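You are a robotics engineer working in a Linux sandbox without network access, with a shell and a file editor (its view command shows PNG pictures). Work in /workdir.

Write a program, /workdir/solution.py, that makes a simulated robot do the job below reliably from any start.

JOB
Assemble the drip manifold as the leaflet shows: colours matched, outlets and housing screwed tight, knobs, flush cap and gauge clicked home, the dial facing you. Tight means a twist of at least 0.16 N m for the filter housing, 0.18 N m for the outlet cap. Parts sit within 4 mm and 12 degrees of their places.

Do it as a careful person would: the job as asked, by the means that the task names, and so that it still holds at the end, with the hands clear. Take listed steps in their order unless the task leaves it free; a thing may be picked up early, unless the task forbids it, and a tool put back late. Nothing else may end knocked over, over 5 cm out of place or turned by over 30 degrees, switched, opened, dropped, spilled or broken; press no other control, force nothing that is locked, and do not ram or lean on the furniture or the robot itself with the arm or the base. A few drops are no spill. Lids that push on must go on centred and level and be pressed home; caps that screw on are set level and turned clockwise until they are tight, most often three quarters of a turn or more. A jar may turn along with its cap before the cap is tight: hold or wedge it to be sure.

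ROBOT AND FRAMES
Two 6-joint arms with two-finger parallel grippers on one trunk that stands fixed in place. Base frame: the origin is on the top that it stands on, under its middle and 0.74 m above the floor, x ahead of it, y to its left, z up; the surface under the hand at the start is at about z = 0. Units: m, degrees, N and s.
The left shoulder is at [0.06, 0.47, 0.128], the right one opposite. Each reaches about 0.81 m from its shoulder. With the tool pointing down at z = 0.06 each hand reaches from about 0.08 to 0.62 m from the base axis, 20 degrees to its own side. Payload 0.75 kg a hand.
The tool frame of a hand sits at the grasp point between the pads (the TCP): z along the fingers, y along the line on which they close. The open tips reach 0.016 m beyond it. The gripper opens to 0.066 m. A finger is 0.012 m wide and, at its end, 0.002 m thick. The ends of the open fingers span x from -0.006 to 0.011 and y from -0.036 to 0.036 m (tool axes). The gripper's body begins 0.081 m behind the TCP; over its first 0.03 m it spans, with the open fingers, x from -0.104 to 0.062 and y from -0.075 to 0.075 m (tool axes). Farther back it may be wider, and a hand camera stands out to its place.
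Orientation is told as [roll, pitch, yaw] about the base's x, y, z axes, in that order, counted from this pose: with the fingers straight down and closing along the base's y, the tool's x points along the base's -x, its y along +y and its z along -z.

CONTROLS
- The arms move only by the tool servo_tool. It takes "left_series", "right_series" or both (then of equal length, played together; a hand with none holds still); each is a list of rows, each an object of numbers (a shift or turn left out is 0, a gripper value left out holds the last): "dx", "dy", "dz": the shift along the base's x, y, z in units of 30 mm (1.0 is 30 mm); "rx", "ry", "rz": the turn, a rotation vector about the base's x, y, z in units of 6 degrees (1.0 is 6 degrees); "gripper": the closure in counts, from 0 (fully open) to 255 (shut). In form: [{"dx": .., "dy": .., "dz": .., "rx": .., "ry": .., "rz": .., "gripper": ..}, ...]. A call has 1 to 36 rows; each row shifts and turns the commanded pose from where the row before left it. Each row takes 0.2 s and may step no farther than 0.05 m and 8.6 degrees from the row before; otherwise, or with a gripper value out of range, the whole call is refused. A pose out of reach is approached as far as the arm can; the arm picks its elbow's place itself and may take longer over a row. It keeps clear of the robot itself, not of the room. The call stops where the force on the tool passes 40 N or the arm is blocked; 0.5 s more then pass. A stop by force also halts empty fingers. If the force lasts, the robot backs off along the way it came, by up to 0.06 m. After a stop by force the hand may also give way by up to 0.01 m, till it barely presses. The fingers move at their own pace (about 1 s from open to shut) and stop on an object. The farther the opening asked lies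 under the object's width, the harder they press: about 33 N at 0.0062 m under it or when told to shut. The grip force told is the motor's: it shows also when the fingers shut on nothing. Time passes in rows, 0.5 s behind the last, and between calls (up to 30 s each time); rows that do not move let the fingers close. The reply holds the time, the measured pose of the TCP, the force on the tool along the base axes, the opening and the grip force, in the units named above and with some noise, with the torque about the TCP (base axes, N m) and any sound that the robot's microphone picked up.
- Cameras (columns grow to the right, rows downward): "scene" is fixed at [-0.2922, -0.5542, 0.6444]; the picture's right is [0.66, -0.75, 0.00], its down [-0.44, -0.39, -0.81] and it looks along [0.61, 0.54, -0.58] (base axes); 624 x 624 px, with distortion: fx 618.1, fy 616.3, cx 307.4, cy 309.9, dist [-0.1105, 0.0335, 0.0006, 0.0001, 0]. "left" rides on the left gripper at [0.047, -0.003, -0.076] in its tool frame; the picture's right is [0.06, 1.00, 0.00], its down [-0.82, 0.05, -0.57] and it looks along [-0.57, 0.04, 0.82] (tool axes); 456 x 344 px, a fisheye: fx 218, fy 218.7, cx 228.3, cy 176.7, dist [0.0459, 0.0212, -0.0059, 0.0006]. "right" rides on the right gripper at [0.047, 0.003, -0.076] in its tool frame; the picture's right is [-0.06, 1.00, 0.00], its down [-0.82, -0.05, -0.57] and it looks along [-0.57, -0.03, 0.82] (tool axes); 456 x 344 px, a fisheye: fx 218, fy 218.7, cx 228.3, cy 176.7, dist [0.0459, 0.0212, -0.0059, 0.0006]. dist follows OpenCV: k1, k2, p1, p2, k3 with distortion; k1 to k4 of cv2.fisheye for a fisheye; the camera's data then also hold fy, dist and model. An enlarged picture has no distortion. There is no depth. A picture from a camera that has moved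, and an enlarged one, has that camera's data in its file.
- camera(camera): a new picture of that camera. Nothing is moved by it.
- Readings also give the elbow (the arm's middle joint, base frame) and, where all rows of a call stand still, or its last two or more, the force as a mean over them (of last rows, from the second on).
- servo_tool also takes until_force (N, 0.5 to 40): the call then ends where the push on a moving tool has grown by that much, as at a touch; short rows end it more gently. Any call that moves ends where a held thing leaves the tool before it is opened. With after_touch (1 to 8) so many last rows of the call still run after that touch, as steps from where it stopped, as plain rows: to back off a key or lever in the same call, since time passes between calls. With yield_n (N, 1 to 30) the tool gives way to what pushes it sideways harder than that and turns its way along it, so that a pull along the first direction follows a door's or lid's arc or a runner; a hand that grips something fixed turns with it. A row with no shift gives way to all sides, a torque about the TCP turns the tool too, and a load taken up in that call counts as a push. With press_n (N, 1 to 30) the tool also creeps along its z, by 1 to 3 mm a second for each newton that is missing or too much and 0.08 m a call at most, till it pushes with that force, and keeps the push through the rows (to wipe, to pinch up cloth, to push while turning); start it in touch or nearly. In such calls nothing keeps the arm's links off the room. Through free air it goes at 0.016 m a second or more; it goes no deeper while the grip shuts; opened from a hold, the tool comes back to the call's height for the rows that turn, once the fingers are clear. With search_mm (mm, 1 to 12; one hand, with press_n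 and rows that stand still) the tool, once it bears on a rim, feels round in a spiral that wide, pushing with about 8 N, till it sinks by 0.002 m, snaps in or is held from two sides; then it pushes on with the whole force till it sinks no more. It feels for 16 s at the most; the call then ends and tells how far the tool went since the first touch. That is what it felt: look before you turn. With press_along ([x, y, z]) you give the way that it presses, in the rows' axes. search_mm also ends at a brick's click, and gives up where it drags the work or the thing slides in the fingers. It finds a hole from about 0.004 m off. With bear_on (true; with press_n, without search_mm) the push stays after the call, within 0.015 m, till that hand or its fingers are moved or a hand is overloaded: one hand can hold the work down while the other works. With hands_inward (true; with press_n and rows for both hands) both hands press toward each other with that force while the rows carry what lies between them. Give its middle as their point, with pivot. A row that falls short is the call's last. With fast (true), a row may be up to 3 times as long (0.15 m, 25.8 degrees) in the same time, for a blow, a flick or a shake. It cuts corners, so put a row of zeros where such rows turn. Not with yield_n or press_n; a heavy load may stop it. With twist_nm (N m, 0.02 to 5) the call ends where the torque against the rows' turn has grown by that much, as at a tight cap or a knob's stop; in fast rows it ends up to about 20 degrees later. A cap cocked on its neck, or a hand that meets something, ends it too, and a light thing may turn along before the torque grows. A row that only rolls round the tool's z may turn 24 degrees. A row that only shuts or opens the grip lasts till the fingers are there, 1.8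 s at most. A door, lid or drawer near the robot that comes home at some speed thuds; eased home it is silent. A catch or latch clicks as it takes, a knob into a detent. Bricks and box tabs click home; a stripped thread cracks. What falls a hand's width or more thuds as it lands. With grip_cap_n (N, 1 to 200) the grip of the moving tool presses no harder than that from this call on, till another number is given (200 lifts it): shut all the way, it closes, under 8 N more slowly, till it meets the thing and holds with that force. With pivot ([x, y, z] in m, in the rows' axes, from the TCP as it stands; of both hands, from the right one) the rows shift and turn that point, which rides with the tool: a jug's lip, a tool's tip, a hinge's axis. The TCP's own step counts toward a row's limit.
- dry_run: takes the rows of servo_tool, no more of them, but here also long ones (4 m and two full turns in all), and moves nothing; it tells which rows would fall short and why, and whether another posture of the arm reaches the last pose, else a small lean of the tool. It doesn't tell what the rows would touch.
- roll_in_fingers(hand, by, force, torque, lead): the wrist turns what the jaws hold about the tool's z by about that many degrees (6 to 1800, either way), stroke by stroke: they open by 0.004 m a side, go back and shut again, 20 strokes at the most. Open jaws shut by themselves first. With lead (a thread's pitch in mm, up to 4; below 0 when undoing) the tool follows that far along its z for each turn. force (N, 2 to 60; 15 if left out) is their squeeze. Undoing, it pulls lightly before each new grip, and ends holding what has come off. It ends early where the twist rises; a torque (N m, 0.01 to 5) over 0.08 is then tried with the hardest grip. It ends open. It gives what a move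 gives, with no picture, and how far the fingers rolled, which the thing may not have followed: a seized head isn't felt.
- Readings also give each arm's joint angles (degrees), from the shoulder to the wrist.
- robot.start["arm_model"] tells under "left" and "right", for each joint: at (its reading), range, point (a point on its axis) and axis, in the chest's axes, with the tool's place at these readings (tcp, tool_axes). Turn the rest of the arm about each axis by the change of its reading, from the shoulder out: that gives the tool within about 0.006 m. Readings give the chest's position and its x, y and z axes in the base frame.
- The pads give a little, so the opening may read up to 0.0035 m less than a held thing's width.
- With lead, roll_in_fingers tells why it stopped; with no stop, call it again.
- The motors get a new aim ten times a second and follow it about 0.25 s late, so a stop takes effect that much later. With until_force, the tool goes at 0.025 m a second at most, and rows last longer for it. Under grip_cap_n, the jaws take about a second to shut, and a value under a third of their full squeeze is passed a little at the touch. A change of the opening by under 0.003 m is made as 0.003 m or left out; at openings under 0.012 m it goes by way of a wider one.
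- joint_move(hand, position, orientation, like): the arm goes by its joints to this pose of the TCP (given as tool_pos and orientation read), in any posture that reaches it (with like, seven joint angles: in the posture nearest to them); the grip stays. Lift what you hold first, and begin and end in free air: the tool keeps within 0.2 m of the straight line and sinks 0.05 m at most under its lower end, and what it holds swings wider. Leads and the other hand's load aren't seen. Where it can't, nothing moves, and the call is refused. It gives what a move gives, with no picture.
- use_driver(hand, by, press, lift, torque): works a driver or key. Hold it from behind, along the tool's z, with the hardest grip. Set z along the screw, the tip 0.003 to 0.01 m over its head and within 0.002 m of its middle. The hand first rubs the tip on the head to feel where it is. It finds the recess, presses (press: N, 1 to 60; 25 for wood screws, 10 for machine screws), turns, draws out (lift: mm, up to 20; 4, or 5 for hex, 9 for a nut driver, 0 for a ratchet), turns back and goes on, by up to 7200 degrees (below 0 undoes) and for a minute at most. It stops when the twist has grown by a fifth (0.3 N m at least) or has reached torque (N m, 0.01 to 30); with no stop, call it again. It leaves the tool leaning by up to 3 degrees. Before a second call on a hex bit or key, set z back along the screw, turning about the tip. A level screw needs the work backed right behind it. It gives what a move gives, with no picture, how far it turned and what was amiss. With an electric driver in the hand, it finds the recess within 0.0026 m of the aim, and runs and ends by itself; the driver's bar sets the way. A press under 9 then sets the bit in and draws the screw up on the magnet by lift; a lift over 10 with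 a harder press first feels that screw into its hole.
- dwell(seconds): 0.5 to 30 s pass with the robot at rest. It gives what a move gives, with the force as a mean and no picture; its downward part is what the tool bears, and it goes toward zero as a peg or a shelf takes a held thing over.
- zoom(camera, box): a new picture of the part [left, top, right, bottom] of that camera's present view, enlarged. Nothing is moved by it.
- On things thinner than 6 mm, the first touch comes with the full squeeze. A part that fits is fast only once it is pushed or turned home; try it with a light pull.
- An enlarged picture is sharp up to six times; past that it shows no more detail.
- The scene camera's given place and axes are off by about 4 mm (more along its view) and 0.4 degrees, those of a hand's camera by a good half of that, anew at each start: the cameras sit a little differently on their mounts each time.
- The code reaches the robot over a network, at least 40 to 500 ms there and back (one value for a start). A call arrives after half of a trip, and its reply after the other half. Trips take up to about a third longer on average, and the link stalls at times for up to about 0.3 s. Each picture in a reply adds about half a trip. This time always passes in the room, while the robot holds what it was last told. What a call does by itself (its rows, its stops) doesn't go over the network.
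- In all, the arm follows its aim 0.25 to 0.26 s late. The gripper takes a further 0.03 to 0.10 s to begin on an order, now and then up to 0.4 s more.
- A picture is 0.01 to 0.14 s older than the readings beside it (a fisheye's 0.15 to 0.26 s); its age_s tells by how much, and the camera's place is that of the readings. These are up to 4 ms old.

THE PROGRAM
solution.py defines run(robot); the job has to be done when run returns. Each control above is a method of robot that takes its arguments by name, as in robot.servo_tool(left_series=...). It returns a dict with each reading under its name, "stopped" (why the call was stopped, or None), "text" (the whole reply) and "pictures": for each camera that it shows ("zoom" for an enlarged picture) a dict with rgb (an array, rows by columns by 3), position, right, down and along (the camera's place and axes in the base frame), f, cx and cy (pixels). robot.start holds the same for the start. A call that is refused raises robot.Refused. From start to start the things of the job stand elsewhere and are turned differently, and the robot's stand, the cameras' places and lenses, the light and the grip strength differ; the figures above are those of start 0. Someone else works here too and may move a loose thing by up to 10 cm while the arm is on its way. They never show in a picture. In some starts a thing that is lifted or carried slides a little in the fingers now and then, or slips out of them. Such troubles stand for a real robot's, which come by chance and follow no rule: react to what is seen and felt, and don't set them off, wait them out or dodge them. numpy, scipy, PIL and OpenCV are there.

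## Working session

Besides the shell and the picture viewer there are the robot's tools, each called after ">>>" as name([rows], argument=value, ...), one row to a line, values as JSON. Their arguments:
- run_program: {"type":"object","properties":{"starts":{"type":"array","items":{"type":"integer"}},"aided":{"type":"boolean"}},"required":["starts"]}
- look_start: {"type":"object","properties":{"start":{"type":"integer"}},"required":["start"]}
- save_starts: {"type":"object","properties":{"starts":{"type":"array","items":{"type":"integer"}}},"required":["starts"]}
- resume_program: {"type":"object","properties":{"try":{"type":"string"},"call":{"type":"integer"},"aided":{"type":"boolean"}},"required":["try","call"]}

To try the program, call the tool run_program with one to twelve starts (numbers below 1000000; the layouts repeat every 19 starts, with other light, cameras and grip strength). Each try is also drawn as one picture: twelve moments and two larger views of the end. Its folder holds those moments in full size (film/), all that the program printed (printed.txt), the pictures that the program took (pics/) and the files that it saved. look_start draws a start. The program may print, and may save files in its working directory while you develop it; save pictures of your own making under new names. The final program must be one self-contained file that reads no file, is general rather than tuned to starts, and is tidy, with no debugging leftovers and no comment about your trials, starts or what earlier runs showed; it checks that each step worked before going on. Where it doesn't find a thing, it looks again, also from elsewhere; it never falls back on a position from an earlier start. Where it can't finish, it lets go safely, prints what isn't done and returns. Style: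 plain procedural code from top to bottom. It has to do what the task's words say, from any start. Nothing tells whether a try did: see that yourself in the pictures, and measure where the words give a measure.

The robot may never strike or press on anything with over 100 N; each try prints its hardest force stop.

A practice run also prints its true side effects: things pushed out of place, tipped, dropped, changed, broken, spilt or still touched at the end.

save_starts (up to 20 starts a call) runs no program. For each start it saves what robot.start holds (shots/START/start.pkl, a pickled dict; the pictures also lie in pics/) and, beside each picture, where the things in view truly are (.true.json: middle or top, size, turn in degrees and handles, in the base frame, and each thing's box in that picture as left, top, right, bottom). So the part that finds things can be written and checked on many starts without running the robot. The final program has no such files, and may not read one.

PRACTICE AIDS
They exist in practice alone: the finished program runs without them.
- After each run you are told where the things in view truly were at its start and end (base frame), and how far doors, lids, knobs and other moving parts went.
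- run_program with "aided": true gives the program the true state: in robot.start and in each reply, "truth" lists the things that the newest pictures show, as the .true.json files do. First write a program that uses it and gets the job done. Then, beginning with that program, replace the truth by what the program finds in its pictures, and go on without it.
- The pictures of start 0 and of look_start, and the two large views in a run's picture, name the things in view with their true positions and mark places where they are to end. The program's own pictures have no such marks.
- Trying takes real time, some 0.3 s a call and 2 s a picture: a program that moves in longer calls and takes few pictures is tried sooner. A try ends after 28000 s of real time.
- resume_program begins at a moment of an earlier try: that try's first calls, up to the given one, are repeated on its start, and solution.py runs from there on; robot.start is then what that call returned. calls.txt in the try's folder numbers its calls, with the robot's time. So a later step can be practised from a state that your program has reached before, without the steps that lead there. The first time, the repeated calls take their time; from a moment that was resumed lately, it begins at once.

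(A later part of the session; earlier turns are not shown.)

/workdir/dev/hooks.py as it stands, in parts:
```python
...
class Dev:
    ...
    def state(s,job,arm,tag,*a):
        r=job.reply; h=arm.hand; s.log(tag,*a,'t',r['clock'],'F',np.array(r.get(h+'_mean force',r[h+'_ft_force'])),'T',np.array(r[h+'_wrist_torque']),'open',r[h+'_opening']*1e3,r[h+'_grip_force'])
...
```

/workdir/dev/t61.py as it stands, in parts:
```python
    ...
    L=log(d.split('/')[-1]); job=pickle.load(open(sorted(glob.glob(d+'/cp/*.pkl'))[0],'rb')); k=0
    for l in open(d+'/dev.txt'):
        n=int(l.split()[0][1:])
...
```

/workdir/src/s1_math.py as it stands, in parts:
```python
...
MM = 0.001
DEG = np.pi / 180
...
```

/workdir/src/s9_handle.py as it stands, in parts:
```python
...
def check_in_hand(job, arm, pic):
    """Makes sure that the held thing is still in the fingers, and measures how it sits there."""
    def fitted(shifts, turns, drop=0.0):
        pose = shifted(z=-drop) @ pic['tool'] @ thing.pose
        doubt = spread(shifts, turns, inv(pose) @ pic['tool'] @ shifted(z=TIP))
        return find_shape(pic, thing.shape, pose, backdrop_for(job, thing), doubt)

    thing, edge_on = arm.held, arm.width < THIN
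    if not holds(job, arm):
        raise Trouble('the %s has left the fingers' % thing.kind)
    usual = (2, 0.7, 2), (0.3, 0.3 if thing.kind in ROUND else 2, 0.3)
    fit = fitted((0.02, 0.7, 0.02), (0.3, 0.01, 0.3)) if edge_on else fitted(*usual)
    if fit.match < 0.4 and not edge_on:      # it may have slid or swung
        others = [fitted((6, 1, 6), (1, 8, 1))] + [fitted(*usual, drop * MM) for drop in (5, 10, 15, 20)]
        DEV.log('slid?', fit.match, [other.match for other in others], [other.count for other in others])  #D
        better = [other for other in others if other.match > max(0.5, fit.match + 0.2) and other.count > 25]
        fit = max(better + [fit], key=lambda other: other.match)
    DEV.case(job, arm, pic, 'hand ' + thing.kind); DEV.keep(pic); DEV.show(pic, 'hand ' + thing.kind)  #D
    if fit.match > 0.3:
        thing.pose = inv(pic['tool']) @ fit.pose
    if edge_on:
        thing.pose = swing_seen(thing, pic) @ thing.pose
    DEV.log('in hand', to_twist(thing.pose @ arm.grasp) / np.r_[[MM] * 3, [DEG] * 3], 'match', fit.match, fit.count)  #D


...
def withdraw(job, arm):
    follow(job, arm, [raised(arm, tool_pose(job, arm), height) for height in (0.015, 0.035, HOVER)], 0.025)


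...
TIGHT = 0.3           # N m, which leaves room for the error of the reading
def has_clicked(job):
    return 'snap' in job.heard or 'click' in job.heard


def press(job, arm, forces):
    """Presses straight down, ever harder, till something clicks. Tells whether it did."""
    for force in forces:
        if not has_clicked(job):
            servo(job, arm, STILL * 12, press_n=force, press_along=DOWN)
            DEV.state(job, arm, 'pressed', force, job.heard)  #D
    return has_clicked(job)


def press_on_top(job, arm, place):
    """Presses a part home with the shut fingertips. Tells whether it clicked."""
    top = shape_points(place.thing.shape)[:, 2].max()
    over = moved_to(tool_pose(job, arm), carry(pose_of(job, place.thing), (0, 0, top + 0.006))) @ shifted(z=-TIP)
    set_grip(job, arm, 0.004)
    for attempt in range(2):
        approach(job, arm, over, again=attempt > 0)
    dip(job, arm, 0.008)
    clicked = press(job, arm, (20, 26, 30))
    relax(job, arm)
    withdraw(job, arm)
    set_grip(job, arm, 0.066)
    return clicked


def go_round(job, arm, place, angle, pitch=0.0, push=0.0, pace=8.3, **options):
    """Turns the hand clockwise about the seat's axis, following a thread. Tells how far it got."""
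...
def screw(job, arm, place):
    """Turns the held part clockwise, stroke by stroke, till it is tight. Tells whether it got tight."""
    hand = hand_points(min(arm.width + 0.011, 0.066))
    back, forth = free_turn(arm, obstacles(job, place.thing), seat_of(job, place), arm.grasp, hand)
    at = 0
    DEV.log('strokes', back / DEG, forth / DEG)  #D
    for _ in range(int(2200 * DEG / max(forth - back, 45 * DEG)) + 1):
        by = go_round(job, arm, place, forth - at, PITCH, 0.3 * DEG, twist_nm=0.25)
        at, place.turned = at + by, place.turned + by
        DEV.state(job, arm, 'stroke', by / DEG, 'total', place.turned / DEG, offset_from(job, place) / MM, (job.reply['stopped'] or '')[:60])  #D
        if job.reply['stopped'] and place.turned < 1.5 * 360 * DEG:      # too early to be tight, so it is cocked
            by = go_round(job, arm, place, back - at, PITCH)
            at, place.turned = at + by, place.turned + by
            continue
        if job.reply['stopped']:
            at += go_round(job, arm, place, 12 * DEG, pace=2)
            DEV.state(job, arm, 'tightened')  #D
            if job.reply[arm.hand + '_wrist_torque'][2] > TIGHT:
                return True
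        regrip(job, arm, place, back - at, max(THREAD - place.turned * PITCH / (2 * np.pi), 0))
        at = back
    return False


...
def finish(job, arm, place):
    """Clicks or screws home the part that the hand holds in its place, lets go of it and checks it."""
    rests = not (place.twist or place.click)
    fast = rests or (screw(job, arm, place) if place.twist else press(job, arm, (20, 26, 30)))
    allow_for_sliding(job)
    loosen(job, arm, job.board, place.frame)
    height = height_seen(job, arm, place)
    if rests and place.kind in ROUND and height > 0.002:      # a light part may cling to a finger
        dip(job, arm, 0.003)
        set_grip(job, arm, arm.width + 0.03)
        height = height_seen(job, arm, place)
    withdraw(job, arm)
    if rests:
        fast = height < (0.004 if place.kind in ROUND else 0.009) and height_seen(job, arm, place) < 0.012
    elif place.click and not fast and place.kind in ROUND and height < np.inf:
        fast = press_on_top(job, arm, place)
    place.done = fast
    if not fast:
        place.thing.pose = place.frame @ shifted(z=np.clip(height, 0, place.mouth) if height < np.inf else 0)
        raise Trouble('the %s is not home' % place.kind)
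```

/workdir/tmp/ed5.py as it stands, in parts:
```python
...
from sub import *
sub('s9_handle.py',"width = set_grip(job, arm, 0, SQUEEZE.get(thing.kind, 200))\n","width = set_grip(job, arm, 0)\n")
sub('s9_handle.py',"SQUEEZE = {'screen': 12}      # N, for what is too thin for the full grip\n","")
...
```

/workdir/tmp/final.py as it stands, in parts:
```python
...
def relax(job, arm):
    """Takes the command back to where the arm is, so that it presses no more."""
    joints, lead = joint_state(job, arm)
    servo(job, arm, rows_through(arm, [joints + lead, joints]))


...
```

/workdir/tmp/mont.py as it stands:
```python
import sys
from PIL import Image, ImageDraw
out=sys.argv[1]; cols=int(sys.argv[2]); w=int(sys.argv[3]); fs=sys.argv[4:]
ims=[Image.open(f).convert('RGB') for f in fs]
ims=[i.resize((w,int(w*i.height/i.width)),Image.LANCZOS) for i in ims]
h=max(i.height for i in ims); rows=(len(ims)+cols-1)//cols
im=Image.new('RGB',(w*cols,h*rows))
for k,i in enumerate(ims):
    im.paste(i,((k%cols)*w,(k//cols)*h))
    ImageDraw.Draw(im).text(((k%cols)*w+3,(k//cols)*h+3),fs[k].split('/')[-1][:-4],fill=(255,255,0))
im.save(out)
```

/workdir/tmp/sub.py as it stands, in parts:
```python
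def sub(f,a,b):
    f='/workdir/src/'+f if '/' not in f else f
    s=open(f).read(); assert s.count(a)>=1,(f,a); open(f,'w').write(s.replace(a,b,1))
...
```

```bash
cd /workdir && grep -H -A1 "slid?" runs/03[89]_start*/dev.txt runs/04*_start*/dev.txt | grep -v "^--" | cut -c1-200 | paste - - | awk '{print}' | sed 's/runs\///g; s/\/dev.txt//g' | head -90
```

```text
038_start41:#88 slid? 0.31 [0.59 0.34 0.31 0.08 0.17] [37. 31. 27.  7. 17.]	038_start41-#88 in hand [  7.76   1.18  -5.28   0.01 -15.29  -0.04] match 0.59 37
038_start41:#740 slid? 0.17 [0.17 0.13 0.08 0.   0.  ] [8. 6. 4. 0. 0.]	038_start41-#740 in hand [ 1.23  0.   -0.16  0.24  0.03  0.52] match 0.17 8
038_start41:#745 slid? 0.32 [0.32 0.33 0.34 0.3  0.26] [21. 22. 24. 24. 22.]	038_start41-#745 in hand [2.11 0.01 0.57 0.24 0.53 0.52] match 0.32 20
038_start45:#694 slid? 0.36 [0.41 0.36 0.34 0.23 0.22] [31. 28. 29. 24. 22.]	038_start45-#694 in hand [-1.96  0.03  0.86  0.33  1.11  0.26] match 0.36 26
038_start45:#706 slid? 0.36 [0.42 0.35 0.34 0.22 0.18] [33. 28. 29. 25. 20.]	038_start45-#706 in hand [-2.21 -0.3   0.57  0.34  0.98  0.28] match 0.36 27
038_start45:#719 slid? 0.35 [0.34 0.35 0.37 0.25 0.25] [27. 29. 32. 28. 28.]	038_start45-#719 in hand [-2.16 -0.67  1.01  0.35  1.68  0.33] match 0.35 26
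038_start45:#753 slid? 0.39 [0.44 0.35 0.3  0.22 0.14] [33. 25. 24. 21. 14.]	038_start45-#753 in hand [-0.4   0.09  1.72  0.22  0.73  0.75] match 0.39 30
038_start46:#717 slid? 0.00 [0.21 0.   0.   0.01 0.  ] [11.  0.  0.  1.  0.]	038_start46-#717 in hand [-0.1  -0.    1.48  0.06  0.29  0.6 ] match 0.00 0
038_start46:#722 slid? 0.17 [0.14 0.15 0.13 0.1  0.13] [ 9. 10. 10.  8. 10.]	038_start46-#722 in hand [-0.1  -0.    1.48  0.06  0.29  0.6 ] match 0.17 11
038_start46:#726 slid? 0.15 [0.11 0.14 0.13 0.12 0.16] [ 7.  9.  9. 10. 12.]	038_start46-#726 in hand [-0.1  -0.    1.48  0.06  0.29  0.6 ] match 0.15 9
038_start46:#761 slid? 0.36 [0.49 0.39 0.28 0.22 0.25] [72. 58. 38. 27. 30.]	038_start46-#761 in hand [ 3.89 -0.2  -3.47 -0.21  1.03  0.54] match 0.36 52
038_start46:#763 slid? 0.33 [0.41 0.39 0.36 0.25 0.2 ] [58. 54. 49. 34. 24.]	038_start46-#763 in hand [ 4.17  0.63 -3.95 -0.21  1.71  0.58] match 0.33 47
038_start47:#139 slid? 0.27 [0.74 0.52 0.41 0.32 0.25] [40. 30. 24. 19. 16.]	038_start47-#139 in hand [ 3.68  1.36 -3.69 -0.28 -8.93 -0.1 ] match 0.74 40
038_start48:#724 slid? 0.38 [0.37 0.4  0.37 0.33 0.28] [23. 27. 27. 26. 23.]	038_start48-#724 in hand [ 1.95 -0.07 -1.03  0.15 -0.12  0.37] match 0.38 25
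038_start49:#756 slid? 0.37 [0.06 0.37 0.3  0.26 0.  ] [ 4. 25. 22. 21.  0.]	038_start49-#756 in hand [ 0.25  0.22 -1.2  -0.26 -0.58 -0.33] match 0.37 23
038_start52:#768 slid? 0.34 [0.32 0.31 0.31 0.27 0.25] [21. 21. 23. 23. 21.]	038_start52-#768 in hand [-0.22 -0.01 -0.75 -0.84 -0.56 -1.05] match 0.34 22
038_start56:#745 slid? 0.33 [0.   0.3  0.27 0.23 0.17] [ 0. 19. 18. 19. 12.]	038_start56-#745 in hand [ 0.11  0.22 -2.48  0.38 -0.1   0.76] match 0.33 20
038_start57:#718 slid? 0.33 [0.36 0.33 0.3  0.25 0.24] [24. 23. 22. 23. 21.]	038_start57-#718 in hand [ 0.38  0.16 -0.91  0.59 -0.96  0.05] match 0.33 21
038_start62:#688 slid? 0.34 [0.11 0.33 0.36 0.29 0.24] [ 8. 23. 27. 23. 20.]	038_start62-#688 in hand [ 0.68  0.24 -0.2  -0.58 -0.25 -0.18] match 0.34 22
039_start53:#763 slid? 0.35 [0.49 0.35 0.32 0.25 0.24] [35. 27. 26. 24. 24.]	039_start53-#763 in hand [-1.19  0.2   0.04  0.08 -0.5   0.14] match 0.35 25
039_start55:#657 slid? 0.18 [0.33 0.18 0.2  0.02 0.03] [16.  9. 10.  1.  3.]	039_start55-#657 in hand [ 0.55 -0.   -0.29 -0.15 -0.32  0.14] match 0.18 9
039_start55:#661 slid? 0.36 [0.16 0.36 0.32 0.27 0.27] [13. 24. 23. 24. 23.]	039_start55-#661 in hand [ 0.37 -0.05 -0.5  -0.15 -0.64  0.14] match 0.36 22
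039_start58:#675 slid? 0.37 [0.37 0.35 0.31 0.2  0.16] [23. 24. 23. 13. 12.]	039_start58-#675 in hand [-1.74  0.11 -0.19 -0.14 -0.05 -0.12] match 0.37 23
039_start60:#86 slid? 0.39 [0.49 0.34 0.2  0.07 0.12] [37. 31. 20.  7. 12.]	039_start60-#86 in hand [-1.04 -0.12 -1.97 -0.2  -0.17  0.34] match 0.39 35
039_start61:#120 slid? 0.37 [0.44 0.41 0.29 0.24 0.14] [39. 39. 28. 23. 14.]	039_start61-#120 in hand [ 3.41  0.22  0.51 -0.06  1.01  0.05] match 0.37 34
039_start63:#681 slid? 0.37 [0.36 0.36 0.32 0.27 0.21] [25. 27. 25. 25. 21.]	039_start63-#681 in hand [0.06 0.38 0.39 0.05 0.09 0.27] match 0.37 26
039_start65:#676 slid? 0.14 [0.13 0.   0.   0.   0.  ] [7. 0. 0. 0. 0.]	039_start65-#676 in hand [ 0.95  0.    2.01  0.18 -0.37  0.16] match 0.14 7
039_start65:#681 slid? 0.34 [0.09 0.29 0.29 0.23 0.24] [ 6. 20. 22. 21. 20.]	039_start65-#681 in hand [ 0.37  0.02  1.48  0.17 -0.85  0.17] match 0.34 22
039_start68:#89 slid? 0.40 [0.49 0.45 0.39 0.16 0.15] [45. 44. 38. 16. 15.]	039_start68-#89 in hand [-0.26  0.9  -0.22  0.11 -0.14 -0.22] match 0.40 38
039_start68:#132 slid? 0.38 [0.49 0.39 0.3  0.11 0.13] [38. 38. 29. 11. 13.]	039_start68-#132 in hand [ 1.82  0.69  0.61 -0.04  0.35 -0.23] match 0.38 37
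039_start68:#696 slid? 0.38 [0.38 0.36 0.36 0.24 0.23] [26. 27. 29. 24. 22.]	039_start68-#696 in hand [-0.54  0.21 -2.34 -0.04 -0.51 -0.29] match 0.38 24
039_start70:#703 slid? 0.15 [0.15 0.16 0.02 0.   0.01] [8. 9. 1. 0. 1.]	039_start70-#703 in hand [-2.1   0.    3.96  0.03 -1.22 -0.26] match 0.15 8
040_start59:#736 slid? 0.34 [0.35 0.3  0.28 0.22 0.  ] [22. 21. 21. 20.  0.]	040_start59-#736 in hand [ 0.35 -0.03 -0.14 -0.27 -0.36 -0.2 ] match 0.34 22
041_start74:#87 slid? 0.40 [0.55 0.4  0.38 0.23 0.16] [50. 38. 36. 22. 16.]	041_start74-#87 in hand [ 2.04  0.46 -0.9  -0.01 -0.61  0.23] match 0.40 37
041_start74:#106 slid? 0.37 [0.49 0.41 0.38 0.26 0.15] [38. 38. 35. 25. 14.]	041_start74-#106 in hand [ 2.76  0.34 -3.09 -0.08  0.07  0.26] match 0.37 34
041_start74:#663 slid? 0.24 [0.38 0.17 0.   0.   0.  ] [11.  9.  0.  0.  0.]	041_start74-#663 in hand [-0.76  0.    1.27  0.14  0.06  0.55] match 0.24 12
041_start74:#667 slid? 0.37 [0.37 0.32 0.33 0.25 0.3 ] [25. 23. 27. 23. 26.]	041_start74-#667 in hand [-0.97  0.12  1.02  0.13 -0.13  0.56] match 0.37 25
041_start75:#762 slid? 0.32 [0.29 0.26 0.25 0.21 0.21] [19. 18. 19. 18. 17.]	041_start75-#762 in hand [-1.02  0.17 -1.29  0.92  0.37  1.22] match 0.32 21
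041_start76:#94 slid? 0.37 [0.59 0.4  0.3  0.12 0.2 ] [47. 38. 28. 11. 21.]	041_start76-#94 in hand [ 5.8   1.53 -4.58  0.45 -9.42  0.01] match 0.59 47
041_start77:#114 slid? 0.38 [0.41 0.35 0.33 0.29 0.25] [39. 34. 32. 29. 25.]	041_start77-#114 in hand [ 0.34  0.43 -1.86 -0.11 -0.17  0.4 ] match 0.38 37
041_start77:#657 slid? 0.10 [0.07 0.11 0.15 0.   0.  ] [4. 6. 8. 0. 0.]	041_start77-#657 in hand [-0.58 -0.    1.41  0.04 -0.11 -0.01] match 0.10 5
041_start77:#661 slid? 0.34 [0.1  0.37 0.28 0.24 0.24] [ 7. 26. 23. 21. 19.]	041_start77-#661 in hand [-0.83  0.12  1.05  0.03 -0.71 -0.01] match 0.34 22
041_start79:#698 slid? 0.15 [0.14 0.14 0.   0.   0.  ] [7. 7. 0. 0. 0.]	041_start79-#698 in hand [1.2  0.   1.   0.86 0.04 0.6 ] match 0.15 7
041_start79:#703 slid? 0.39 [0.39 0.37 0.29 0.25 0.19] [24. 24. 20. 19. 14.]	041_start79-#703 in hand [ 0.3   0.14  0.26  0.84 -0.3   0.61] match 0.39 24
041_start81:#67 slid? 0.39 [0.57 0.41 0.37 0.35 0.16] [52. 46. 41. 39. 16.]	041_start81-#67 in hand [-1.6   0.8   0.37  0.18  0.   -0.13] match 0.39 40
041_start81:#137 slid? 0.38 [0.52 0.41 0.36 0.14 0.2 ] [44. 39. 34. 13. 20.]	041_start81-#137 in hand [ 0.8   0.81 -0.52 -0.53  0.21  0.02] match 0.38 36
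041_start81:#675 slid? 0.32 [0.32 0.28 0.27 0.23 0.21] [22. 20. 21. 21. 18.]	041_start81-#675 in hand [ 0.29  0.3   1.33 -0.2  -0.67  0.19] match 0.32 21
041_start82:#696 slid? 0.37 [0.39 0.39 0.33 0.24 0.25] [27. 29. 28. 23. 24.]	041_start82-#696 in hand [-0.58  0.93 -1.46  0.12  0.13  0.53] match 0.37 26
041_start84:#670 slid? 0.18 [0.21 0.15 0.   0.   0.  ] [11.  8.  0.  0.  0.]	041_start84-#670 in hand [ 0.55  0.   -0.56 -0.33 -0.06 -0.07] match 0.18 9
041_start84:#675 slid? 0.38 [0.39 0.34 0.34 0.26 0.28] [25. 24. 26. 23. 24.]	041_start84-#675 in hand [-0.34  0.   -1.29 -0.34 -0.35 -0.07] match 0.38 25
041_start84:#679 slid? 0.32 [0.11 0.35 0.29 0.27 0.05] [ 7. 25. 22. 24.  4.]	041_start84-#679 in hand [-0.35  0.02 -1.33 -0.34 -0.4  -0.06] match 0.32 21
041_start85:#718 slid? 0.38 [0.37 0.36 0.34 0.19 0.15] [27. 28. 27. 19. 16.]	041_start85-#718 in hand [-1.08 -0.24  0.97  0.39  0.33 -0.11] match 0.38 28
```

```bash
cd /workdir && ls runs/041_start76/ov | sed -n 8,22p; python tmp/mont.py tmp/m.png 3 456 runs/041_start76/ov/0094_hand_knob.jpg runs/038_start47/ov/0139_hand_knob.jpg runs/038_start41/ov/0088_hand_knob.jpg runs/041_start74/ov/0087_hand_knob.jpg runs/041_start81/ov/0067_hand_knob.jpg runs/041_start80/ov/0091_hand_knob.jpg
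```

```text
0071_hand_knob.jpg
0075_hand_knob.jpg
0082_check_knob.jpg
0086_hover_knob.jpg
0087_look_knob.jpg
0089_look_knob.jpg
0091_look_knob.jpg
0094_hand_knob.jpg
0096_board.jpg
0098_hand_knob.jpg
0102_hand_knob.jpg
0111_board.jpg
0113_hand_knob.jpg
0117_hand_knob.jpg
0128_board.jpg
```

View /workdir/tmp/m.png

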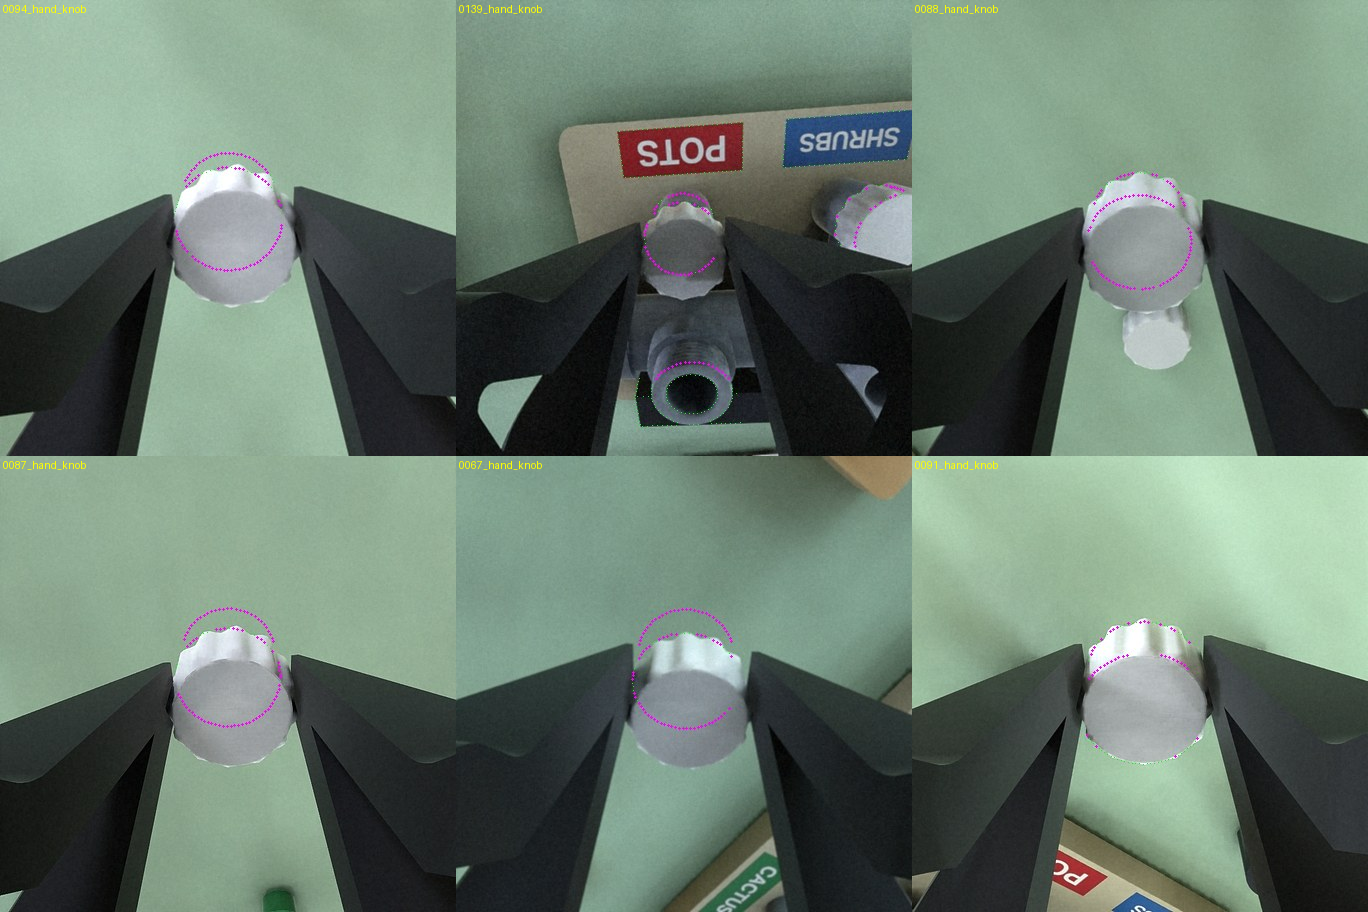

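```bash
cd /workdir && cat tmp/sub.py dev/off.py && python - <<'E'
import sys; sys.path.insert(0,'/workdir/tmp')
from sub import *
sub('s9_handle.py',"""        others = [fitted((6, 1, 6), (1, 8, 1))] + [fitted(*usual, drop * MM) for drop in (5, 10, 15, 20)]
""","""        others = [fitted(*usual, drop * MM) for drop in (5, 10, 15, 20)]
        if thing.kind != 'knob':      # its ribs would pass for a swing
            others.append(fitted((6, 1, 6), (1, 8, 1)))
""")
sub('s9_handle.py',"""            DEV.state(job, arm, 'pressed', force, job.heard)  #D
    return has_clicked(job)
""","""            DEV.state(job, arm, 'pressed', force, job.heard)  #D
    relax(job, arm)
    return has_clicked(job)
""")
sub('s9_handle.py',"""    clicked = press(job, arm, (20, 26, 30))
    relax(job, arm)
    withdraw(job, arm)
""","""    clicked = press(job, arm, (20, 26, 30))
    withdraw(job, arm)
""")
sub('s9_handle.py',"""    fast = rests or (screw(job, arm, place) if place.twist else press(job, arm, (20, 26, 30)))
""","""    forces = (12,) if place.kind == 'knob' else (20, 26, 30)      # a knob slides through the fingers before it clicks
    fast = rests or (screw(job, arm, place) if place.twist else press(job, arm, forces))
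""")
sub('s9_handle.py',"int(2200 * DEG / max(forth - back, 45 * DEG)) + 1","int(2600 * DEG / max(forth - back, 45 * DEG)) + 2")
E
grep "stroke\|tightened\|TROUBLE" runs/041_start82/dev.txt | cut -c1-150 | sed -n 1,60p
```

```text
def sub(f,a,b):
    f='/workdir/src/'+f if '/' not in f else f
    s=open(f).read(); assert s.count(a)>=1,(f,a); open(f,'w').write(s.replace(a,b,1))
def func(f,name,new):
    import re
    f='/workdir/src/'+f if '/' not in f else f
    s=open(f).read(); m=re.search(r'^def '+name+r'\(.*?(?=^\S|\Z)',s,re.S|re.M); assert m,name
    m=re.compile(r'^def '+name+r'\(.*?\n(?=\S|\Z)',re.S|re.M).search(s)
    open(f,'w').write(s[:m.start()]+(new.strip('\n')+'\n\n\n' if new else '')+s[m.end():])
import sys; sys.path.insert(0,'/workdir'); sys.path.insert(0,'/workdir/dev')
import pickle, json, glob, time, os
from solution import *
DEV.Solid=Solid; DEV.Record=Record; from types import SimpleNamespace
np.set_printoptions(precision=2,suppress=True,linewidth=220)
def truth(s):
    T={}
    for f in glob.glob(f'/workdir/shots/{s%19}/pics/*.true.json'):
        for t in json.load(open(f))['things']: T[(t['name'],tuple(t['centre']))]=t
    return list(T.values())
class Fake:
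    def camera(s,camera): return {'pictures':{camera:s.pic}}
def newjob(start):
    job=SimpleNamespace(robot=Fake(),reply=start,arms=[new_arm(start,h) for h in HANDS],errors=np.zeros(45),things=[])
    job.doubt=np.diag(np.r_[.02,.02,.05,ARM_DOUBT,ARM_DOUBT]**2); job.manifold=manifold_shape(list(COLOURS)); return job
def trueboard(s):
    m=[t for t in truth(s) if t['name']=='drip manifold'][0]
    return shifted(*m['centre'])@turned(z=(m['yaw']+90)*DEG)@shifted(.012,.022,-.039)
def mont(ims,cols,out):
    h=max(i.shape[0] for i in ims); w=max(i.shape[1] for i in ims); M=np.zeros((h*((len(ims)+cols-1)//cols),w*cols,3),np.uint8)
    for k,i in enumerate(ims): M[k//cols*h:k//cols*h+i.shape[0],k%cols*w:k%cols*w+i.shape[1]]=i
    cv2.imwrite(out,M[...,::-1])
def edge_of_mask(im,pic):
    e=cv2.morphologyEx(pic['hidden'].astype(np.uint8),cv2.MORPH_GRADIENT,np.ones((2,2),np.uint8))>0; im[e]=(255,255,0); return im
def case(f):
    d,arm,pic,kw=pickle.load(open(f,'rb')); job=upgrade(SimpleNamespace(**d)); place_picture(job,arm,pic); return job,arm,pic,kw
def verbose(): DEV.log=lambda *a: print(*[np.round(x,2) if isinstance(x,(float,np.ndarray)) else x for x in a])
def sortim(sorts):
    pal=np.array(list(PALETTE.values())+[(0,0,0),(255,0,255)],float); pal[SORTS.index('white')]=(200,200,200)
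    return np.clip(pal[sorts]*1.3,0,255).astype(np.uint8)
#273 strokes -100.00 200.00
#274 stroke 199.68 total 199.68 [-2.94 -1.29  4.34]  t 503.00 F [-12.    12.7   -9.62] T [ 0.02 -0.17  0.04] open 33.90 33.00
#283 stroke 300.24 total 499.92 [-1.06 -0.39  3.21]  t 528.10 F [ 5.22 -7.59 -3.45] T [-0.13 -0.09  0.06] open 33.90 33.00
#292 stroke 299.84 total 799.76 [-0.84 -0.58  1.61]  t 553.50 F [  9.54 -11.32   5.52] T [0.11 0.08 0.04] open 33.90 32.70
#300 stroke 298.43 total 1098.19 [-0.5  -0.32  0.02]  t 576.50 F [ 16.27 -20.64   3.07] T [0.09 0.38 0.36] open 34.60 32.90
#307 stroke 2.98 total 1101.17 [ 0.09 -0.75  0.08] stopped in row 3 (left hand): the torque grew by the amount  t 591.20 F [-3.7  6.6 -0.1] T [-0.36  
#308 tightened t 593.80 F [ 5.69 -8.84  4.01] T [0.3  0.3  0.47] open 34.90 33.00
#333 strokes -120.00 10.00
#334 stroke 10.24 total 10.24 [ 1.81 -0.66  6.34]  t 652.60 F [-13.51 -24.95  -1.56] T [0.54 0.1  0.13] open 33.90 33.00
#341 stroke 130.66 total 140.90 [ 2.09 -1.49  5.05]  t 668.90 F [-12.4  -24.39  -4.92] T [ 0.78 -0.1   0.13] open 34.90 33.40
#347 stroke 130.54 total 271.43 [ 2.01 -1.29  4.9 ]  t 681.70 F [-13.5  -25.82  -2.89] T [ 0.69 -0.22  0.09] open 34.60 32.70
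#354 stroke 130.70 total 402.13 [ 1.91 -1.49  3.92]  t 698.00 F [-13.51 -27.15  -2.02] T [0.76 0.02 0.1 ] open 33.90 32.70
#361 stroke 130.24 total 532.37 [ 1.32 -1.71  3.6 ]  t 712.70 F [-10.05 -22.39  -4.35] T [0.41 0.03 0.1 ] open 34.90 32.80
#368 stroke 130.21 total 662.58 [ 1.47 -1.98  2.73]  t 728.40 F [-11.04 -22.36  -0.04] T [ 0.48 -0.27  0.14] open 33.90 33.20
#374 stroke 131.01 total 793.59 [ 1.85 -1.99  1.27]  t 741.70 F [-16.   -29.31  -5.35] T [0.74 0.01 0.09] open 34.20 32.60
#380 stroke 130.94 total 924.52 [ 1.66 -1.38  0.67]  t 754.80 F [-14.46 -27.88   0.14] T [ 0.93 -0.13  0.12] open 34.90 32.80
#387 stroke 130.46 total 1054.98 [ 1.17 -1.42  0.06]  t 770.50 F [-14.4  -27.52  -1.7 ] T [ 0.63 -0.14  0.06] open 33.90 32.80
#393 stroke 30.02 total 1085.00 [ 0.55 -0.24 -0.19] stopped in row 5 (right hand): the torque grew by the amount t 780.70 F [-11.7 -12.5  -3. ] T [ 0.
#394 tightened t 783.20 F [17.13 19.48  1.07] T [-0.3   0.65  0.37] open 34.20 32.30
#416 strokes -200.00 100.00
#417 stroke 99.98 total 99.98 [ 0.52 -1.52  4.87]  t 827.20 F [11.64 10.98  3.52] T [-0.19  0.51  0.04] open 34.90 33.10
#426 stroke 299.63 total 399.62 [ 0.69 -1.    4.75]  t 851.90 F [ 5.44  4.34 -0.41] T [-0.09  0.28  0.07] open 34.90 33.10
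#435 stroke 300.21 total 699.82 [ 0.64 -0.77  2.31]  t 876.60 F [ 5.36  5.63 -1.84] T [-0.14  0.37  0.06] open 34.90 33.00
#444 stroke 300.21 total 1000.04 [ 0.59 -0.95  1.09]  t 901.50 F [ 8.2   7.84 -0.54] T [0.08 0.45 0.05] open 34.90 33.20
#452 stroke 97.83 total 1097.87 [0.75 0.83 0.53] stopped in row 14 (right hand): the torque grew by the amoun t 920.00 F [-3.3 -0.7 -0.1] T [ 0.33 -0.
#453 tightened t 922.60 F [ -9.29 -12.8   -4.86] T [ 0.32 -0.01  0.3 ] open 33.90 32.60
#460 stroke 2.80 total 1100.67 [-0.25 -0.42 -0.08] stopped in row 2 (right hand): the torque grew by the amount t 933.90 F [0.8 2.1 2.7] T [ 0.5  -0.1
#461 tightened t 936.40 F [ -7.75 -12.06  -5.94] T [ 0.32 -0.11  0.24] open 34.60 32.50
#467 stroke 3.21 total 1103.88 [-1.34 -0.65  0.12] stopped in row 3 (right hand): the torque grew by the amount t 942.60 F [-1.2  0.   5.2] T [ 0.23 -
#468 tightened t 945.10 F [-12.34 -17.58  -6.  ] T [-0.01  0.31  0.2 ] open 34.20 32.30
#475 stroke 2.70 total 1106.58 [-0.36 -0.68  0.09] stopped in row 3 (right hand): the torque grew by the amount t 953.90 F [-1.5 -0.8  1.7] T [ 0.12 -
#476 tightened t 956.40 F [ -8.17 -12.29  -5.56] T [ 0.39 -0.09  0.18] open 34.20 33.60
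#485 TROUBLE the cap is not home
#495 strokes -170.00 130.00
#496 stroke 2.10 total 1108.67 [ 1.1  -0.69 -0.01] stopped in row 2 (right hand): the torque grew by the amount t 986.00 F [-0.5 -1.3  0. ] T [-0.21 -
#497 tightened t 988.50 F [4.49 6.44 1.67] T [0.15 0.33 0.23] open 33.90 33.60
#504 stroke 4.20 total 1112.87 [ 0.48 -0.61  0.05] stopped in row 3 (right hand): the torque grew by the amount t 1001.20 F [ 9.9 13.2  9. ] T [-0.33 
#505 tightened t 1003.80 F [-5.65 -9.19 -6.55] T [ 0.25 -0.13  0.57] open 33.90 33.10
#527 strokes -190.00 100.00
#528 stroke 99.74 total 99.74 [ 0.59 -0.23  4.54]  t 1049.10 F [10.59  8.92  1.96] T [-0.21  0.33  0.06] open 33.90 32.70
#536 stroke 289.93 total 389.67 [ 0.38 -0.61  4.48]  t 1070.30 F [10.63 12.11  0.08] T [-0.25  0.3   0.09] open 34.90 32.70
#544 stroke 289.97 total 679.64 [ 0.11 -1.22  2.48]  t 1091.70 F [10.69 10.77  2.5 ] T [-0.29  0.17  0.12] open 33.90 33.30
#552 stroke 289.66 total 969.30 [ 0.14 -1.2   1.16]  t 1113.30 F [10.62 10.96  1.63] T [-0.37  0.18  0.15] open 34.90 33.00
#559 stroke 134.81 total 1104.11 [ 0.26  0.71 -0.17] stopped in row 18 (right hand): the torque grew by the amoun t 1130.40 F [3.8 6.3 3.3] T [-0.15  
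#560 tightened t 1132.90 F [-4.64 -6.68  0.18] T [-0.03  0.11  0.65] open 34.20 32.60
#620 strokes -110.00 190.00
#621 stroke 189.91 total 189.91 [-1.62 -1.93  5.68]  t 1242.10 F [-15.28  11.62  -7.67] T [-0.18 -0.21  0.05] open 44.20 33.10
#629 stroke 299.53 total 489.44 [ 0.49 -0.15  3.84]  t 1265.00 F [-13.63  11.35   0.  ] T [-0.48 -0.31  0.05] open 44.50 32.60
#638 stroke 299.77 total 789.21 [-0.88  0.02  1.71]  t 1290.90 F [ 0.05 -1.23  0.26] T [-0.37 -0.15  0.08] open 44.80 32.30
#645 stroke 289.72 total 1078.94 [-0.67 -0.12 -0.16] stopped in row 36 (left hand): the torque grew by the amount t 1312.90 F [2.1 0.7 1.1] T [-0.44  
#646 tightened t 1315.40 F [-10.4    7.29  -0.78] T [ 0.05 -0.17  0.77] open 44.20 33.00
```

```bash
cd /workdir && python - <<'E'
import sys; sys.path.insert(0,'/workdir/tmp')
from sub import *
sub('s9_handle.py',"""    at = 0
    DEV.log('strokes'""","""    at, extra = 0, 12 * DEG
    DEV.log('strokes'""")
sub('s9_handle.py',"at += go_round(job, arm, place, 12 * DEG, pace=2)","at += go_round(job, arm, place, extra, pace=2)")
sub('s9_handle.py',"""[2] > TIGHT:
                return True
""","""[2] > TIGHT:
                return True
            extra = min(extra + 4 * DEG, 20 * DEG)      # the arm gives more in some postures
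""")
sub('s9_handle.py',"int(2600 * DEG / max(forth - back, 45 * DEG)) + 2","int(2200 * DEG / max(forth - back, 45 * DEG)) + 3")
E
cat src/sa_survey.py src/s5_sight.py
```

```text
# ---------------------------------------------------------------- getting to know the table

# Views for the left hand, mirrored for the right: x, y, z (m), yaw and lean (degrees).
BOARD_VIEWS = [(0.33, 0.03, 0.22, 0, 0), (0.38, 0.12, 0.19, -90, 0), (0.32, 0.1, 0.18, -45, 25),
               (0.36, 0.1, 0.19, 50, 0)]
SPARE_VIEWS = [(0.38, 0.08, 0.2, 0, 0), (0.28, 0.05, 0.22, -20, 10), (0.36, 0.2, 0.22, -30, 0)]
TABLE_VIEWS = [(0.44, 0.38, 0.2, 0, -10), (0.38, 0.5, 0.2, -30, -25), (0.32, 0.5, 0.2, -30, -15),
               (0.32, 0.44, 0.2, 0, -25), (0.26, 0.36, 0.2, -30, -25), (0.2, 0.28, 0.2, 30, -25),
               (0.15, 0.28, 0.2, 0, -15), (0.2, 0.2, 0.2, 30, -25), (0.15, 0.06, 0.2, 0, -25)]


def view_pose(arm, x, y, z, yaw, lean):
    return within_reach(arm, pointing((x, y * arm.side, z), yaw * arm.side * DEG, lean * DEG))


def view_from(job, arm, *view):
    make_way(job, arm)
    travel(job, arm, view_pose(arm, *view), 0.066)
    pic = take_picture(job, arm)
    DEV.case(job, arm, pic, 'view')  #D
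    return pic


def find_labels(job, arm, pic):
    """Finds the manifold roughly, by its row of four coloured labels, and reads their colours."""
    masks = np.dstack([vivid(arm, pic), sort_pixels(arm, pic) == SORTS.index('board')]).astype(np.float32)
    cell, best = 0.004, (0, None, None)
    grid = np.moveaxis(np.mgrid[0.15:0.6:cell, -0.5:0.45:cell, BOARD_TOP * MM:1:1], 0, -1)[:, :, 0]
    for yaw in np.arange(-24, 25, 2) * DEG:
        u, v = np.moveaxis(pixels_of(pic, carry(turned(z=yaw), grid)).astype(np.float32), -1, 0)
        shares = np.array([cv2.blur(cv2.remap(mask, u, v, cv2.INTER_NEAREST), (13, 5))
                           for mask in masks.transpose(2, 0, 1)])
        labels = np.array([np.roll(shares[:-1], round(-y * MM / cell), 2) for y in LINES])
        beside = sum(np.roll(shares[-1], round(-y * MM / cell), 1) for y in (PORT_Y, FILTER_Y))
        score = np.sqrt(labels.max(0).clip(0)).sum(0) + np.sqrt(labels.max(1).clip(0)).sum(0) + beside
        row, column = np.unravel_index(score.argmax(), score.shape)
        if score[row, column] > best[0]:
            origin = carry(turned(z=yaw), grid[row, column] - (LABEL_X * MM, 0, 0))
            best = score[row, column], np.r_[origin[:2], yaw], labels[:, :, row, column]
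    _, pose, shares = best
    DEV.log('labels', pose, shares.max(1), shares.argmax(1))  #D
    if pose is None or shares.max(1).min() < 0.15 or len(set(shares.argmax(1))) < len(LINES):
        return False
    job.labels = [list(COLOURS)[number] for number in shares.argmax(1)]
    job.board.shape = manifold_shape(job.labels)
    job.errors[:3] = pose
    job.doubt[:3], job.doubt[:, :3] = 0, 0
    job.doubt[:3, :3] = np.diag([0.02, 0.02, 4 * DEG]) ** 2
    return True


def find_leaflet(job, views):
    """The leaflet behind the manifold: the leaning sheet that best covers the white pixels and none of the table's."""
    eyes, along, white = [], [], []
    for arm, pic in views:
        pixels = np.indices(pic['hidden'].shape)[::-1, ::5, ::5].reshape(2, -1).T
        sorts, spots = sort_pixels(arm, pic)[pixels[:, 1], pixels[:, 0]], at_height(pic, pixels, 0)
        telling = (sorts == SORTS.index('white')) & (abs(spots[:, 1]) < 0.5) & (spots[:, 0] < 0.8)
        telling = (telling | (sorts == SORTS.index('table'))) & (spots[:, 0] > job.errors[0] + 0.075)
        along.append(spots[telling] - pic['pose'][:3, 3])
        eyes.append(np.tile(pic['pose'][:3, 3], (telling.sum(), 1)))
        white.append(sorts[telling] == SORTS.index('white'))
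    eyes, along, white = np.vstack(eyes), np.vstack(along), np.concatenate(white)

    def sheet(values):
        x, y, yaw, tilt = values * (0.01, 0.01, DEG, 3 * DEG)
        return true_board(job.errors) @ shifted(0.12 + x, y - 0.05) @ turned(z=yaw) @ turned(y=30 * DEG + tilt)

    def misfit(values):
        back = inv(sheet(values))
        eye, ray = carry(back, eyes), along @ back[:3, :3].T
        hit = eye - ray * (eye[:, :1] / np.maximum(ray[:, :1], 1e-6))
        inside = np.minimum(0.213 - abs(hit[:, 1]), 0.15 - abs(hit[:, 2] - 0.15))
        return np.tanh(inside / 0.003) @ np.where(white, -1, 1) + values @ values

    pose = sheet(minimize(misfit, np.zeros(4), method='Powell', options={'xtol': 0.02}).x)
    DEV.log('leaflet', pose[:3, 3], np.arccos(pose[2, 2]) / DEG)  #D
    prop = placed([box(WHITE, 50, 250, -220, 220, 0, 60)], shifted(*pose[:3, 3]) @ turned(z=heading(pose[:, 0])))
    return placed([box(WHITE, -3, 5, -220, 220, 0, 300)], pose) + prop


def find_rack(job, views):
    """The markers' rack: the long wooden block that best agrees with all pictures. Its x points away from the robot."""
    pics = [bare_table(job, arm, pic) for arm, pic in views]
    racks = [guess for pic in pics for guess in candidates_in(job, pic, ['wood']) if guess.kind == 'rack']
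    if not racks:
        return None
    rack = max(racks, key=lambda guess: sum(np.prod(likeness(pic, guess.shape, guess.pose)) for pic in pics))
    pics = [pic for pic in pics if likeness(pic, rack.shape, rack.pose)[1] > 0.3]
    rack.trust = 1 + climb(job, pics, rack, (3, 2, 1, 0.5, 0.25)) / max(len(pics), 1)
    rack.pose = rack.pose @ turned(z=np.pi * (rack.pose[0, 0] < 0))
    return rack


def markers_in(arm, pic, rack):
    """The markers that a picture shows in the rack's slots."""
    pixels = np.argwhere(~pic['hidden'][::2, ::2])[:, ::-1] * 2
    flags = [placed(part_shape('marker', 'red'), inv(pic['pose']) @ rack.pose @ slot)[1] for slot in RACK_SLOTS]
    which, hues = cast(flags, rays(pic, pixels), np.zeros(3))[2], vivid(arm, pic)[pixels[:, 1], pixels[:, 0]]
    hues &= (sort_pixels(arm, pic)[pixels[:, 1], pixels[:, 0]] != SORTS.index('wood'))[:, None]
    shares = np.array([hues[which == slot].sum(0) / max((which == slot).sum(), 100) for slot in range(len(flags))])
    DEV.log('markers', shares.max(0), shares.argmax(0))  #D
    return [new_thing('marker', colour, RACK_SLOTS[share.argmax()], rack)
            for colour, share in zip(COLOURS, shares.T) if share.max() > 0.3]


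def find_markers(job, views):
    """Finds the rack, then looks at the markers' faces for their colours and exact places. Tells if all are there."""
    job.things = [thing for thing in job.things if thing.kind != 'rack' and thing.base in (None, job.board)]
    others, rack = list(job.things), find_rack(job, views)
    if not rack:
        return False
    job.rack_spot, arm = rack.pose[:3, 3], min(job.arms, key=lambda arm: norm(arm.shoulder - rack.pose[:3, 3]))
    for back, height in ((0.06, 0.2), (0.1, 0.19), (0.02, 0.22)):
        make_way(job, arm)
        travel(job, arm, within_reach(arm, rack.pose @ pointing((-back, 0, height), 0, 10 * DEG)), 0.066)
        pic = take_picture(job, arm, carry(rack.pose, (0, 0, 0.06)), 0.11)
        job.things = others + [rack] + markers_in(arm, pic, rack)
        match = refine(job, pic, rack, 5)
        DEV.log('rack', rack.pose[:3, 3] / MM, heading(rack.pose[:, 0]) / DEG, 'match', match)  #D
        DEV.show(pic, 'markers'); DEV.case(job, arm, pic, 'markers')  #D
        if match > 0.3 and {thing.colour for thing in job.things if thing.kind == 'marker'} == set(COLOURS):
            return True
    return False


def survey(job, aside):
    """Calibrates both arms on the manifold and finds everything that is on the table."""
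    views, job.things = [], []
    for arm in job.arms:
        sightings = 0
        for view in np.add(BOARD_VIEWS + SPARE_VIEWS, (aside, aside, 0, 0, 0)):
            views.append((arm, view_from(job, arm, *view)))
            if job.labels or find_labels(job, *views[-1]):
                sightings += sight_board(job, *views[-1], 45)
            if sightings == len(BOARD_VIEWS):
                break
        if sightings < 2:
            job.labels = None
            raise Trouble('the manifold was not found')
        views += [(arm, view_from(job, arm, *view)) for view in np.add(TABLE_VIEWS, (0, aside, 0, 0, 0))]
    for arm, pic in views:
        place_picture(job, arm, pic)
    job.fixtures = own_parts(job) + find_leaflet(job, views)
    if not find_markers(job, views):
        raise Trouble('the rack with the markers was not found')
    for arm, pic in views:
        scan(job, arm, pic)
    DEV.things(job)  #D


def get_to_know(job):
    """Surveys the table, from other viewpoints if need be."""
    for aside in (0, 0.03, -0.03):
        try:
            return survey(job, aside)
        except Trouble as trouble:
            print('%s; looking again' % trouble)
            DEV.log('TROUBLE', trouble)  #D
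    raise Trouble('the things of the job were not found')


def own_parts(job):
    """The robot's post and the feet of its arms. An arm keeps clear of its foot by its own, wrong, readings."""
    solids = [rod(GREY, 54, 0, 50), rod(BLACK, 44, 50, 125)]
    solids += placed([rod(BLACK, 26, 0, 400)], shifted(z=0.1) @ turned(y=-20 * DEG))
    for arm in job.arms:
        foot = shifted(*arm.shoulder[:2])
        beside = foot @ pointing((0.15, 0, 0.04), 0)
        error = max(beside[0, 3] - reading_for(job, arm, beside)[0, 3], 0) / MM
        solids += placed([rod(BLACK, 114 + error, 0, 78), rod(BLACK, 49, 78, 135)], foot)
    return solids


def new_job(robot):
    robot = Rec(robot)  #D
    return Record(robot=robot, reply=robot.start, heard='', arms=[new_arm(robot.start, hand) for hand in HANDS],
                  errors=np.zeros(45), doubt=np.diag(np.r_[1, 1, 1, ARM_DOUBT, ARM_DOUBT] ** 2), labels=None,
                  board=Record(shape=[], base=None), lost=False, things=[], fixtures=[], places=[], aim=None,
                  failures=0, last_seen=np.zeros(3), rack_spot=np.zeros(3))



# ---------------------------------------------------------------- looking

# A finger as the hulls of its blade and its knuckle: z, half its width, and its inner and outer face (mm).
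FINGER = [[(17, 6.8, -0.7, 3.5), (-40, 19.5, 1, 24), (-62, 19.5, 3, 24)],
          [(-34, 15, 4, 33), (-40, 21, 4, 35), (-52, 22, 4, 35), (-90, 16, 4, 38)]]


def finger_hulls(opening):
    return [np.array([(x * width, side * (opening / 2 / MM + face), z) for z, width, *faces in hull
                      for face in faces for x in (-1, 1)]) * MM for hull in FINGER for side in (-1, 1)]


def place_picture(job, arm, pic):
    """Gives a picture its camera's best known pose and marks what the fingers hide."""
    mount = true_mount(arm, job.errors)
    pic['tool'] = true_tool(arm, pic['reading'], job.errors)
    pic['pose'] = pic['tool'] @ mount
    hidden = np.zeros(pic['rgb'].shape[:2], np.uint8)
    for hull in finger_hulls(pic['opening']):
        points = carry(inv(mount), np.vstack([(hull[:, None] * share + hull * (1 - share)).reshape(-1, 3)
                                              for share in (0.25, 0.5)]))
        corners = np.clip(project(pic, points[points[:, 2] > 0.004]), -3000, 3000).astype(np.int32)
        cv2.fillConvexPoly(hidden, cv2.convexHull(corners), 1)
    if pic.get('model') == 'fisheye':
        rows, columns = np.indices(hidden.shape)
        hidden[np.hypot(columns - pic['cx'], rows - pic['cy']) > 0.545 * hidden.shape[1]] = 1
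    pic['hidden'] = cv2.dilate(hidden, np.ones((5, 5), np.uint8)) > 0


def take_picture(job, arm, middle=None, radius=None):
    """The hand camera's whole view, or an enlarged part that holds a ball."""
    if middle is None:
        pic = dict(job.robot.camera(camera=arm.hand)['pictures'][arm.hand])
    else:
        seen = carry(inv(tool_pose(job, arm) @ true_mount(arm, job.errors)), middle)
        half = np.clip(arm.lens['f'] * np.arctan(radius / norm(seen)), 38, 170)
        centre = np.clip(project(arm.lens, seen), half, np.array(arm.lens['size']) - half)
        corners = np.r_[centre - half, centre + half].tolist()
        pic = dict(job.robot.zoom(camera=arm.hand, box=corners)['pictures']['zoom'])
        pic.update(cx=pic['cx'] - 0.5, cy=pic['cy'] - 0.5)
    pic.update(reading=camera_reading(pic) @ inv(arm.mount), opening=job.reply[arm.hand + '_opening'], soft={})
    place_picture(job, arm, pic)
    return pic


def whole_shape(job, thing):
    """A thing's solids, with those of whatever sits in it."""
    return thing.shape + [solid for part in job.things if part.base is thing for solid in placed(part.shape, part.pose)]


def solids_of(job, things):
    return [solid for thing in things for solid in placed(thing.shape, pose_of(job, thing))]


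def backdrop_for(job, but):
    """The solids of everything known, except one thing and whatever sits in it."""
    return GROUND + solids_of(job, [thing for thing in job.things + [job.board] if but not in (thing, thing.base)])


def pose_of(job, thing):
    """Things that are held, or that sit in something, ride with what carries them."""
    if thing is job.board:
        return true_board(job.errors)
    if thing.arm:
        return tool_pose(job, thing.arm) @ thing.pose
    return pose_of(job, thing.base) @ thing.pose if thing.base else thing.pose


def sight_board(job, arm, pic, least=22):
    """Corrects the filter by the manifold's edges in a picture. Tells whether enough of them were found."""
    def seen(errors):
        return inv(true_tool(arm, pic['reading'], errors) @ true_mount(arm, errors)) @ true_board(errors)

    back = inv(seen(job.errors))
    slopes = np.array([to_twist(back @ seen(job.errors + step)) for step in np.eye(len(job.errors)) * 1e-6]).T / 1e-6
    doubt = slopes @ job.doubt @ slopes.T
    fit = find_shape(pic, whole_shape(job, job.board), true_board(job.errors), backdrop_for(job, job.board), doubt)
    surprise = np.sqrt(fit.twist @ inv(doubt) @ fit.twist)
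    DEV.log('board', arm.hand, 'match', fit.match, fit.count, 'surprise', surprise, 'move', (carry(fit.pose, fit.middle) - carry(true_board(job.errors), fit.middle)) / MM, fit.twist[3:] / DEG)  #D
    if fit.match < 0.43 or fit.count < least or surprise > min(fit.count / 5, 9):
        return False
    gain = job.doubt @ slopes.T @ inv(doubt)
    for _ in range(3):
        job.errors = job.errors + gain @ to_twist(inv(pic['pose'] @ seen(job.errors)) @ fit.pose)
    job.doubt = job.doubt - gain @ (doubt - fit.doubt) @ gain.T
    passing = slice(arm.errors + 15, arm.errors + 21)
    job.doubt[passing, passing] += np.diag(ARM_DOUBT[15:] ** 2) / 10
    place_picture(job, arm, pic)
    return True


def allow_for_sliding(job, shift=0.0015, turn=0.25 * DEG):
    """The manifold is loose, so it may have moved a little whenever it was touched."""
    job.doubt[:3, :3] += np.diag([shift, shift, turn]) ** 2


def sight_board_again(job, arm, pic):
    """Finds the manifold in a whole picture, also if it has been pushed, unless the fingers hide nearly all of it."""
    DEV.case(job, arm, pic, 'board')  #D
    if len(visible_edges(pic, job.board.shape, true_board(job.errors), backdrop_for(job, job.board)).points) < 50:
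        return
    for shift in (0, 0.008, 0.03):
        allow_for_sliding(job, shift, 3 * shift)
        if sight_board(job, arm, pic, 100 if shift else 22):
            DEV.show(pic, 'board')  #D
            return
    DEV.show(pic, 'board lost')  #D
    job.lost = True
    raise Trouble('the manifold is not where it was')
```

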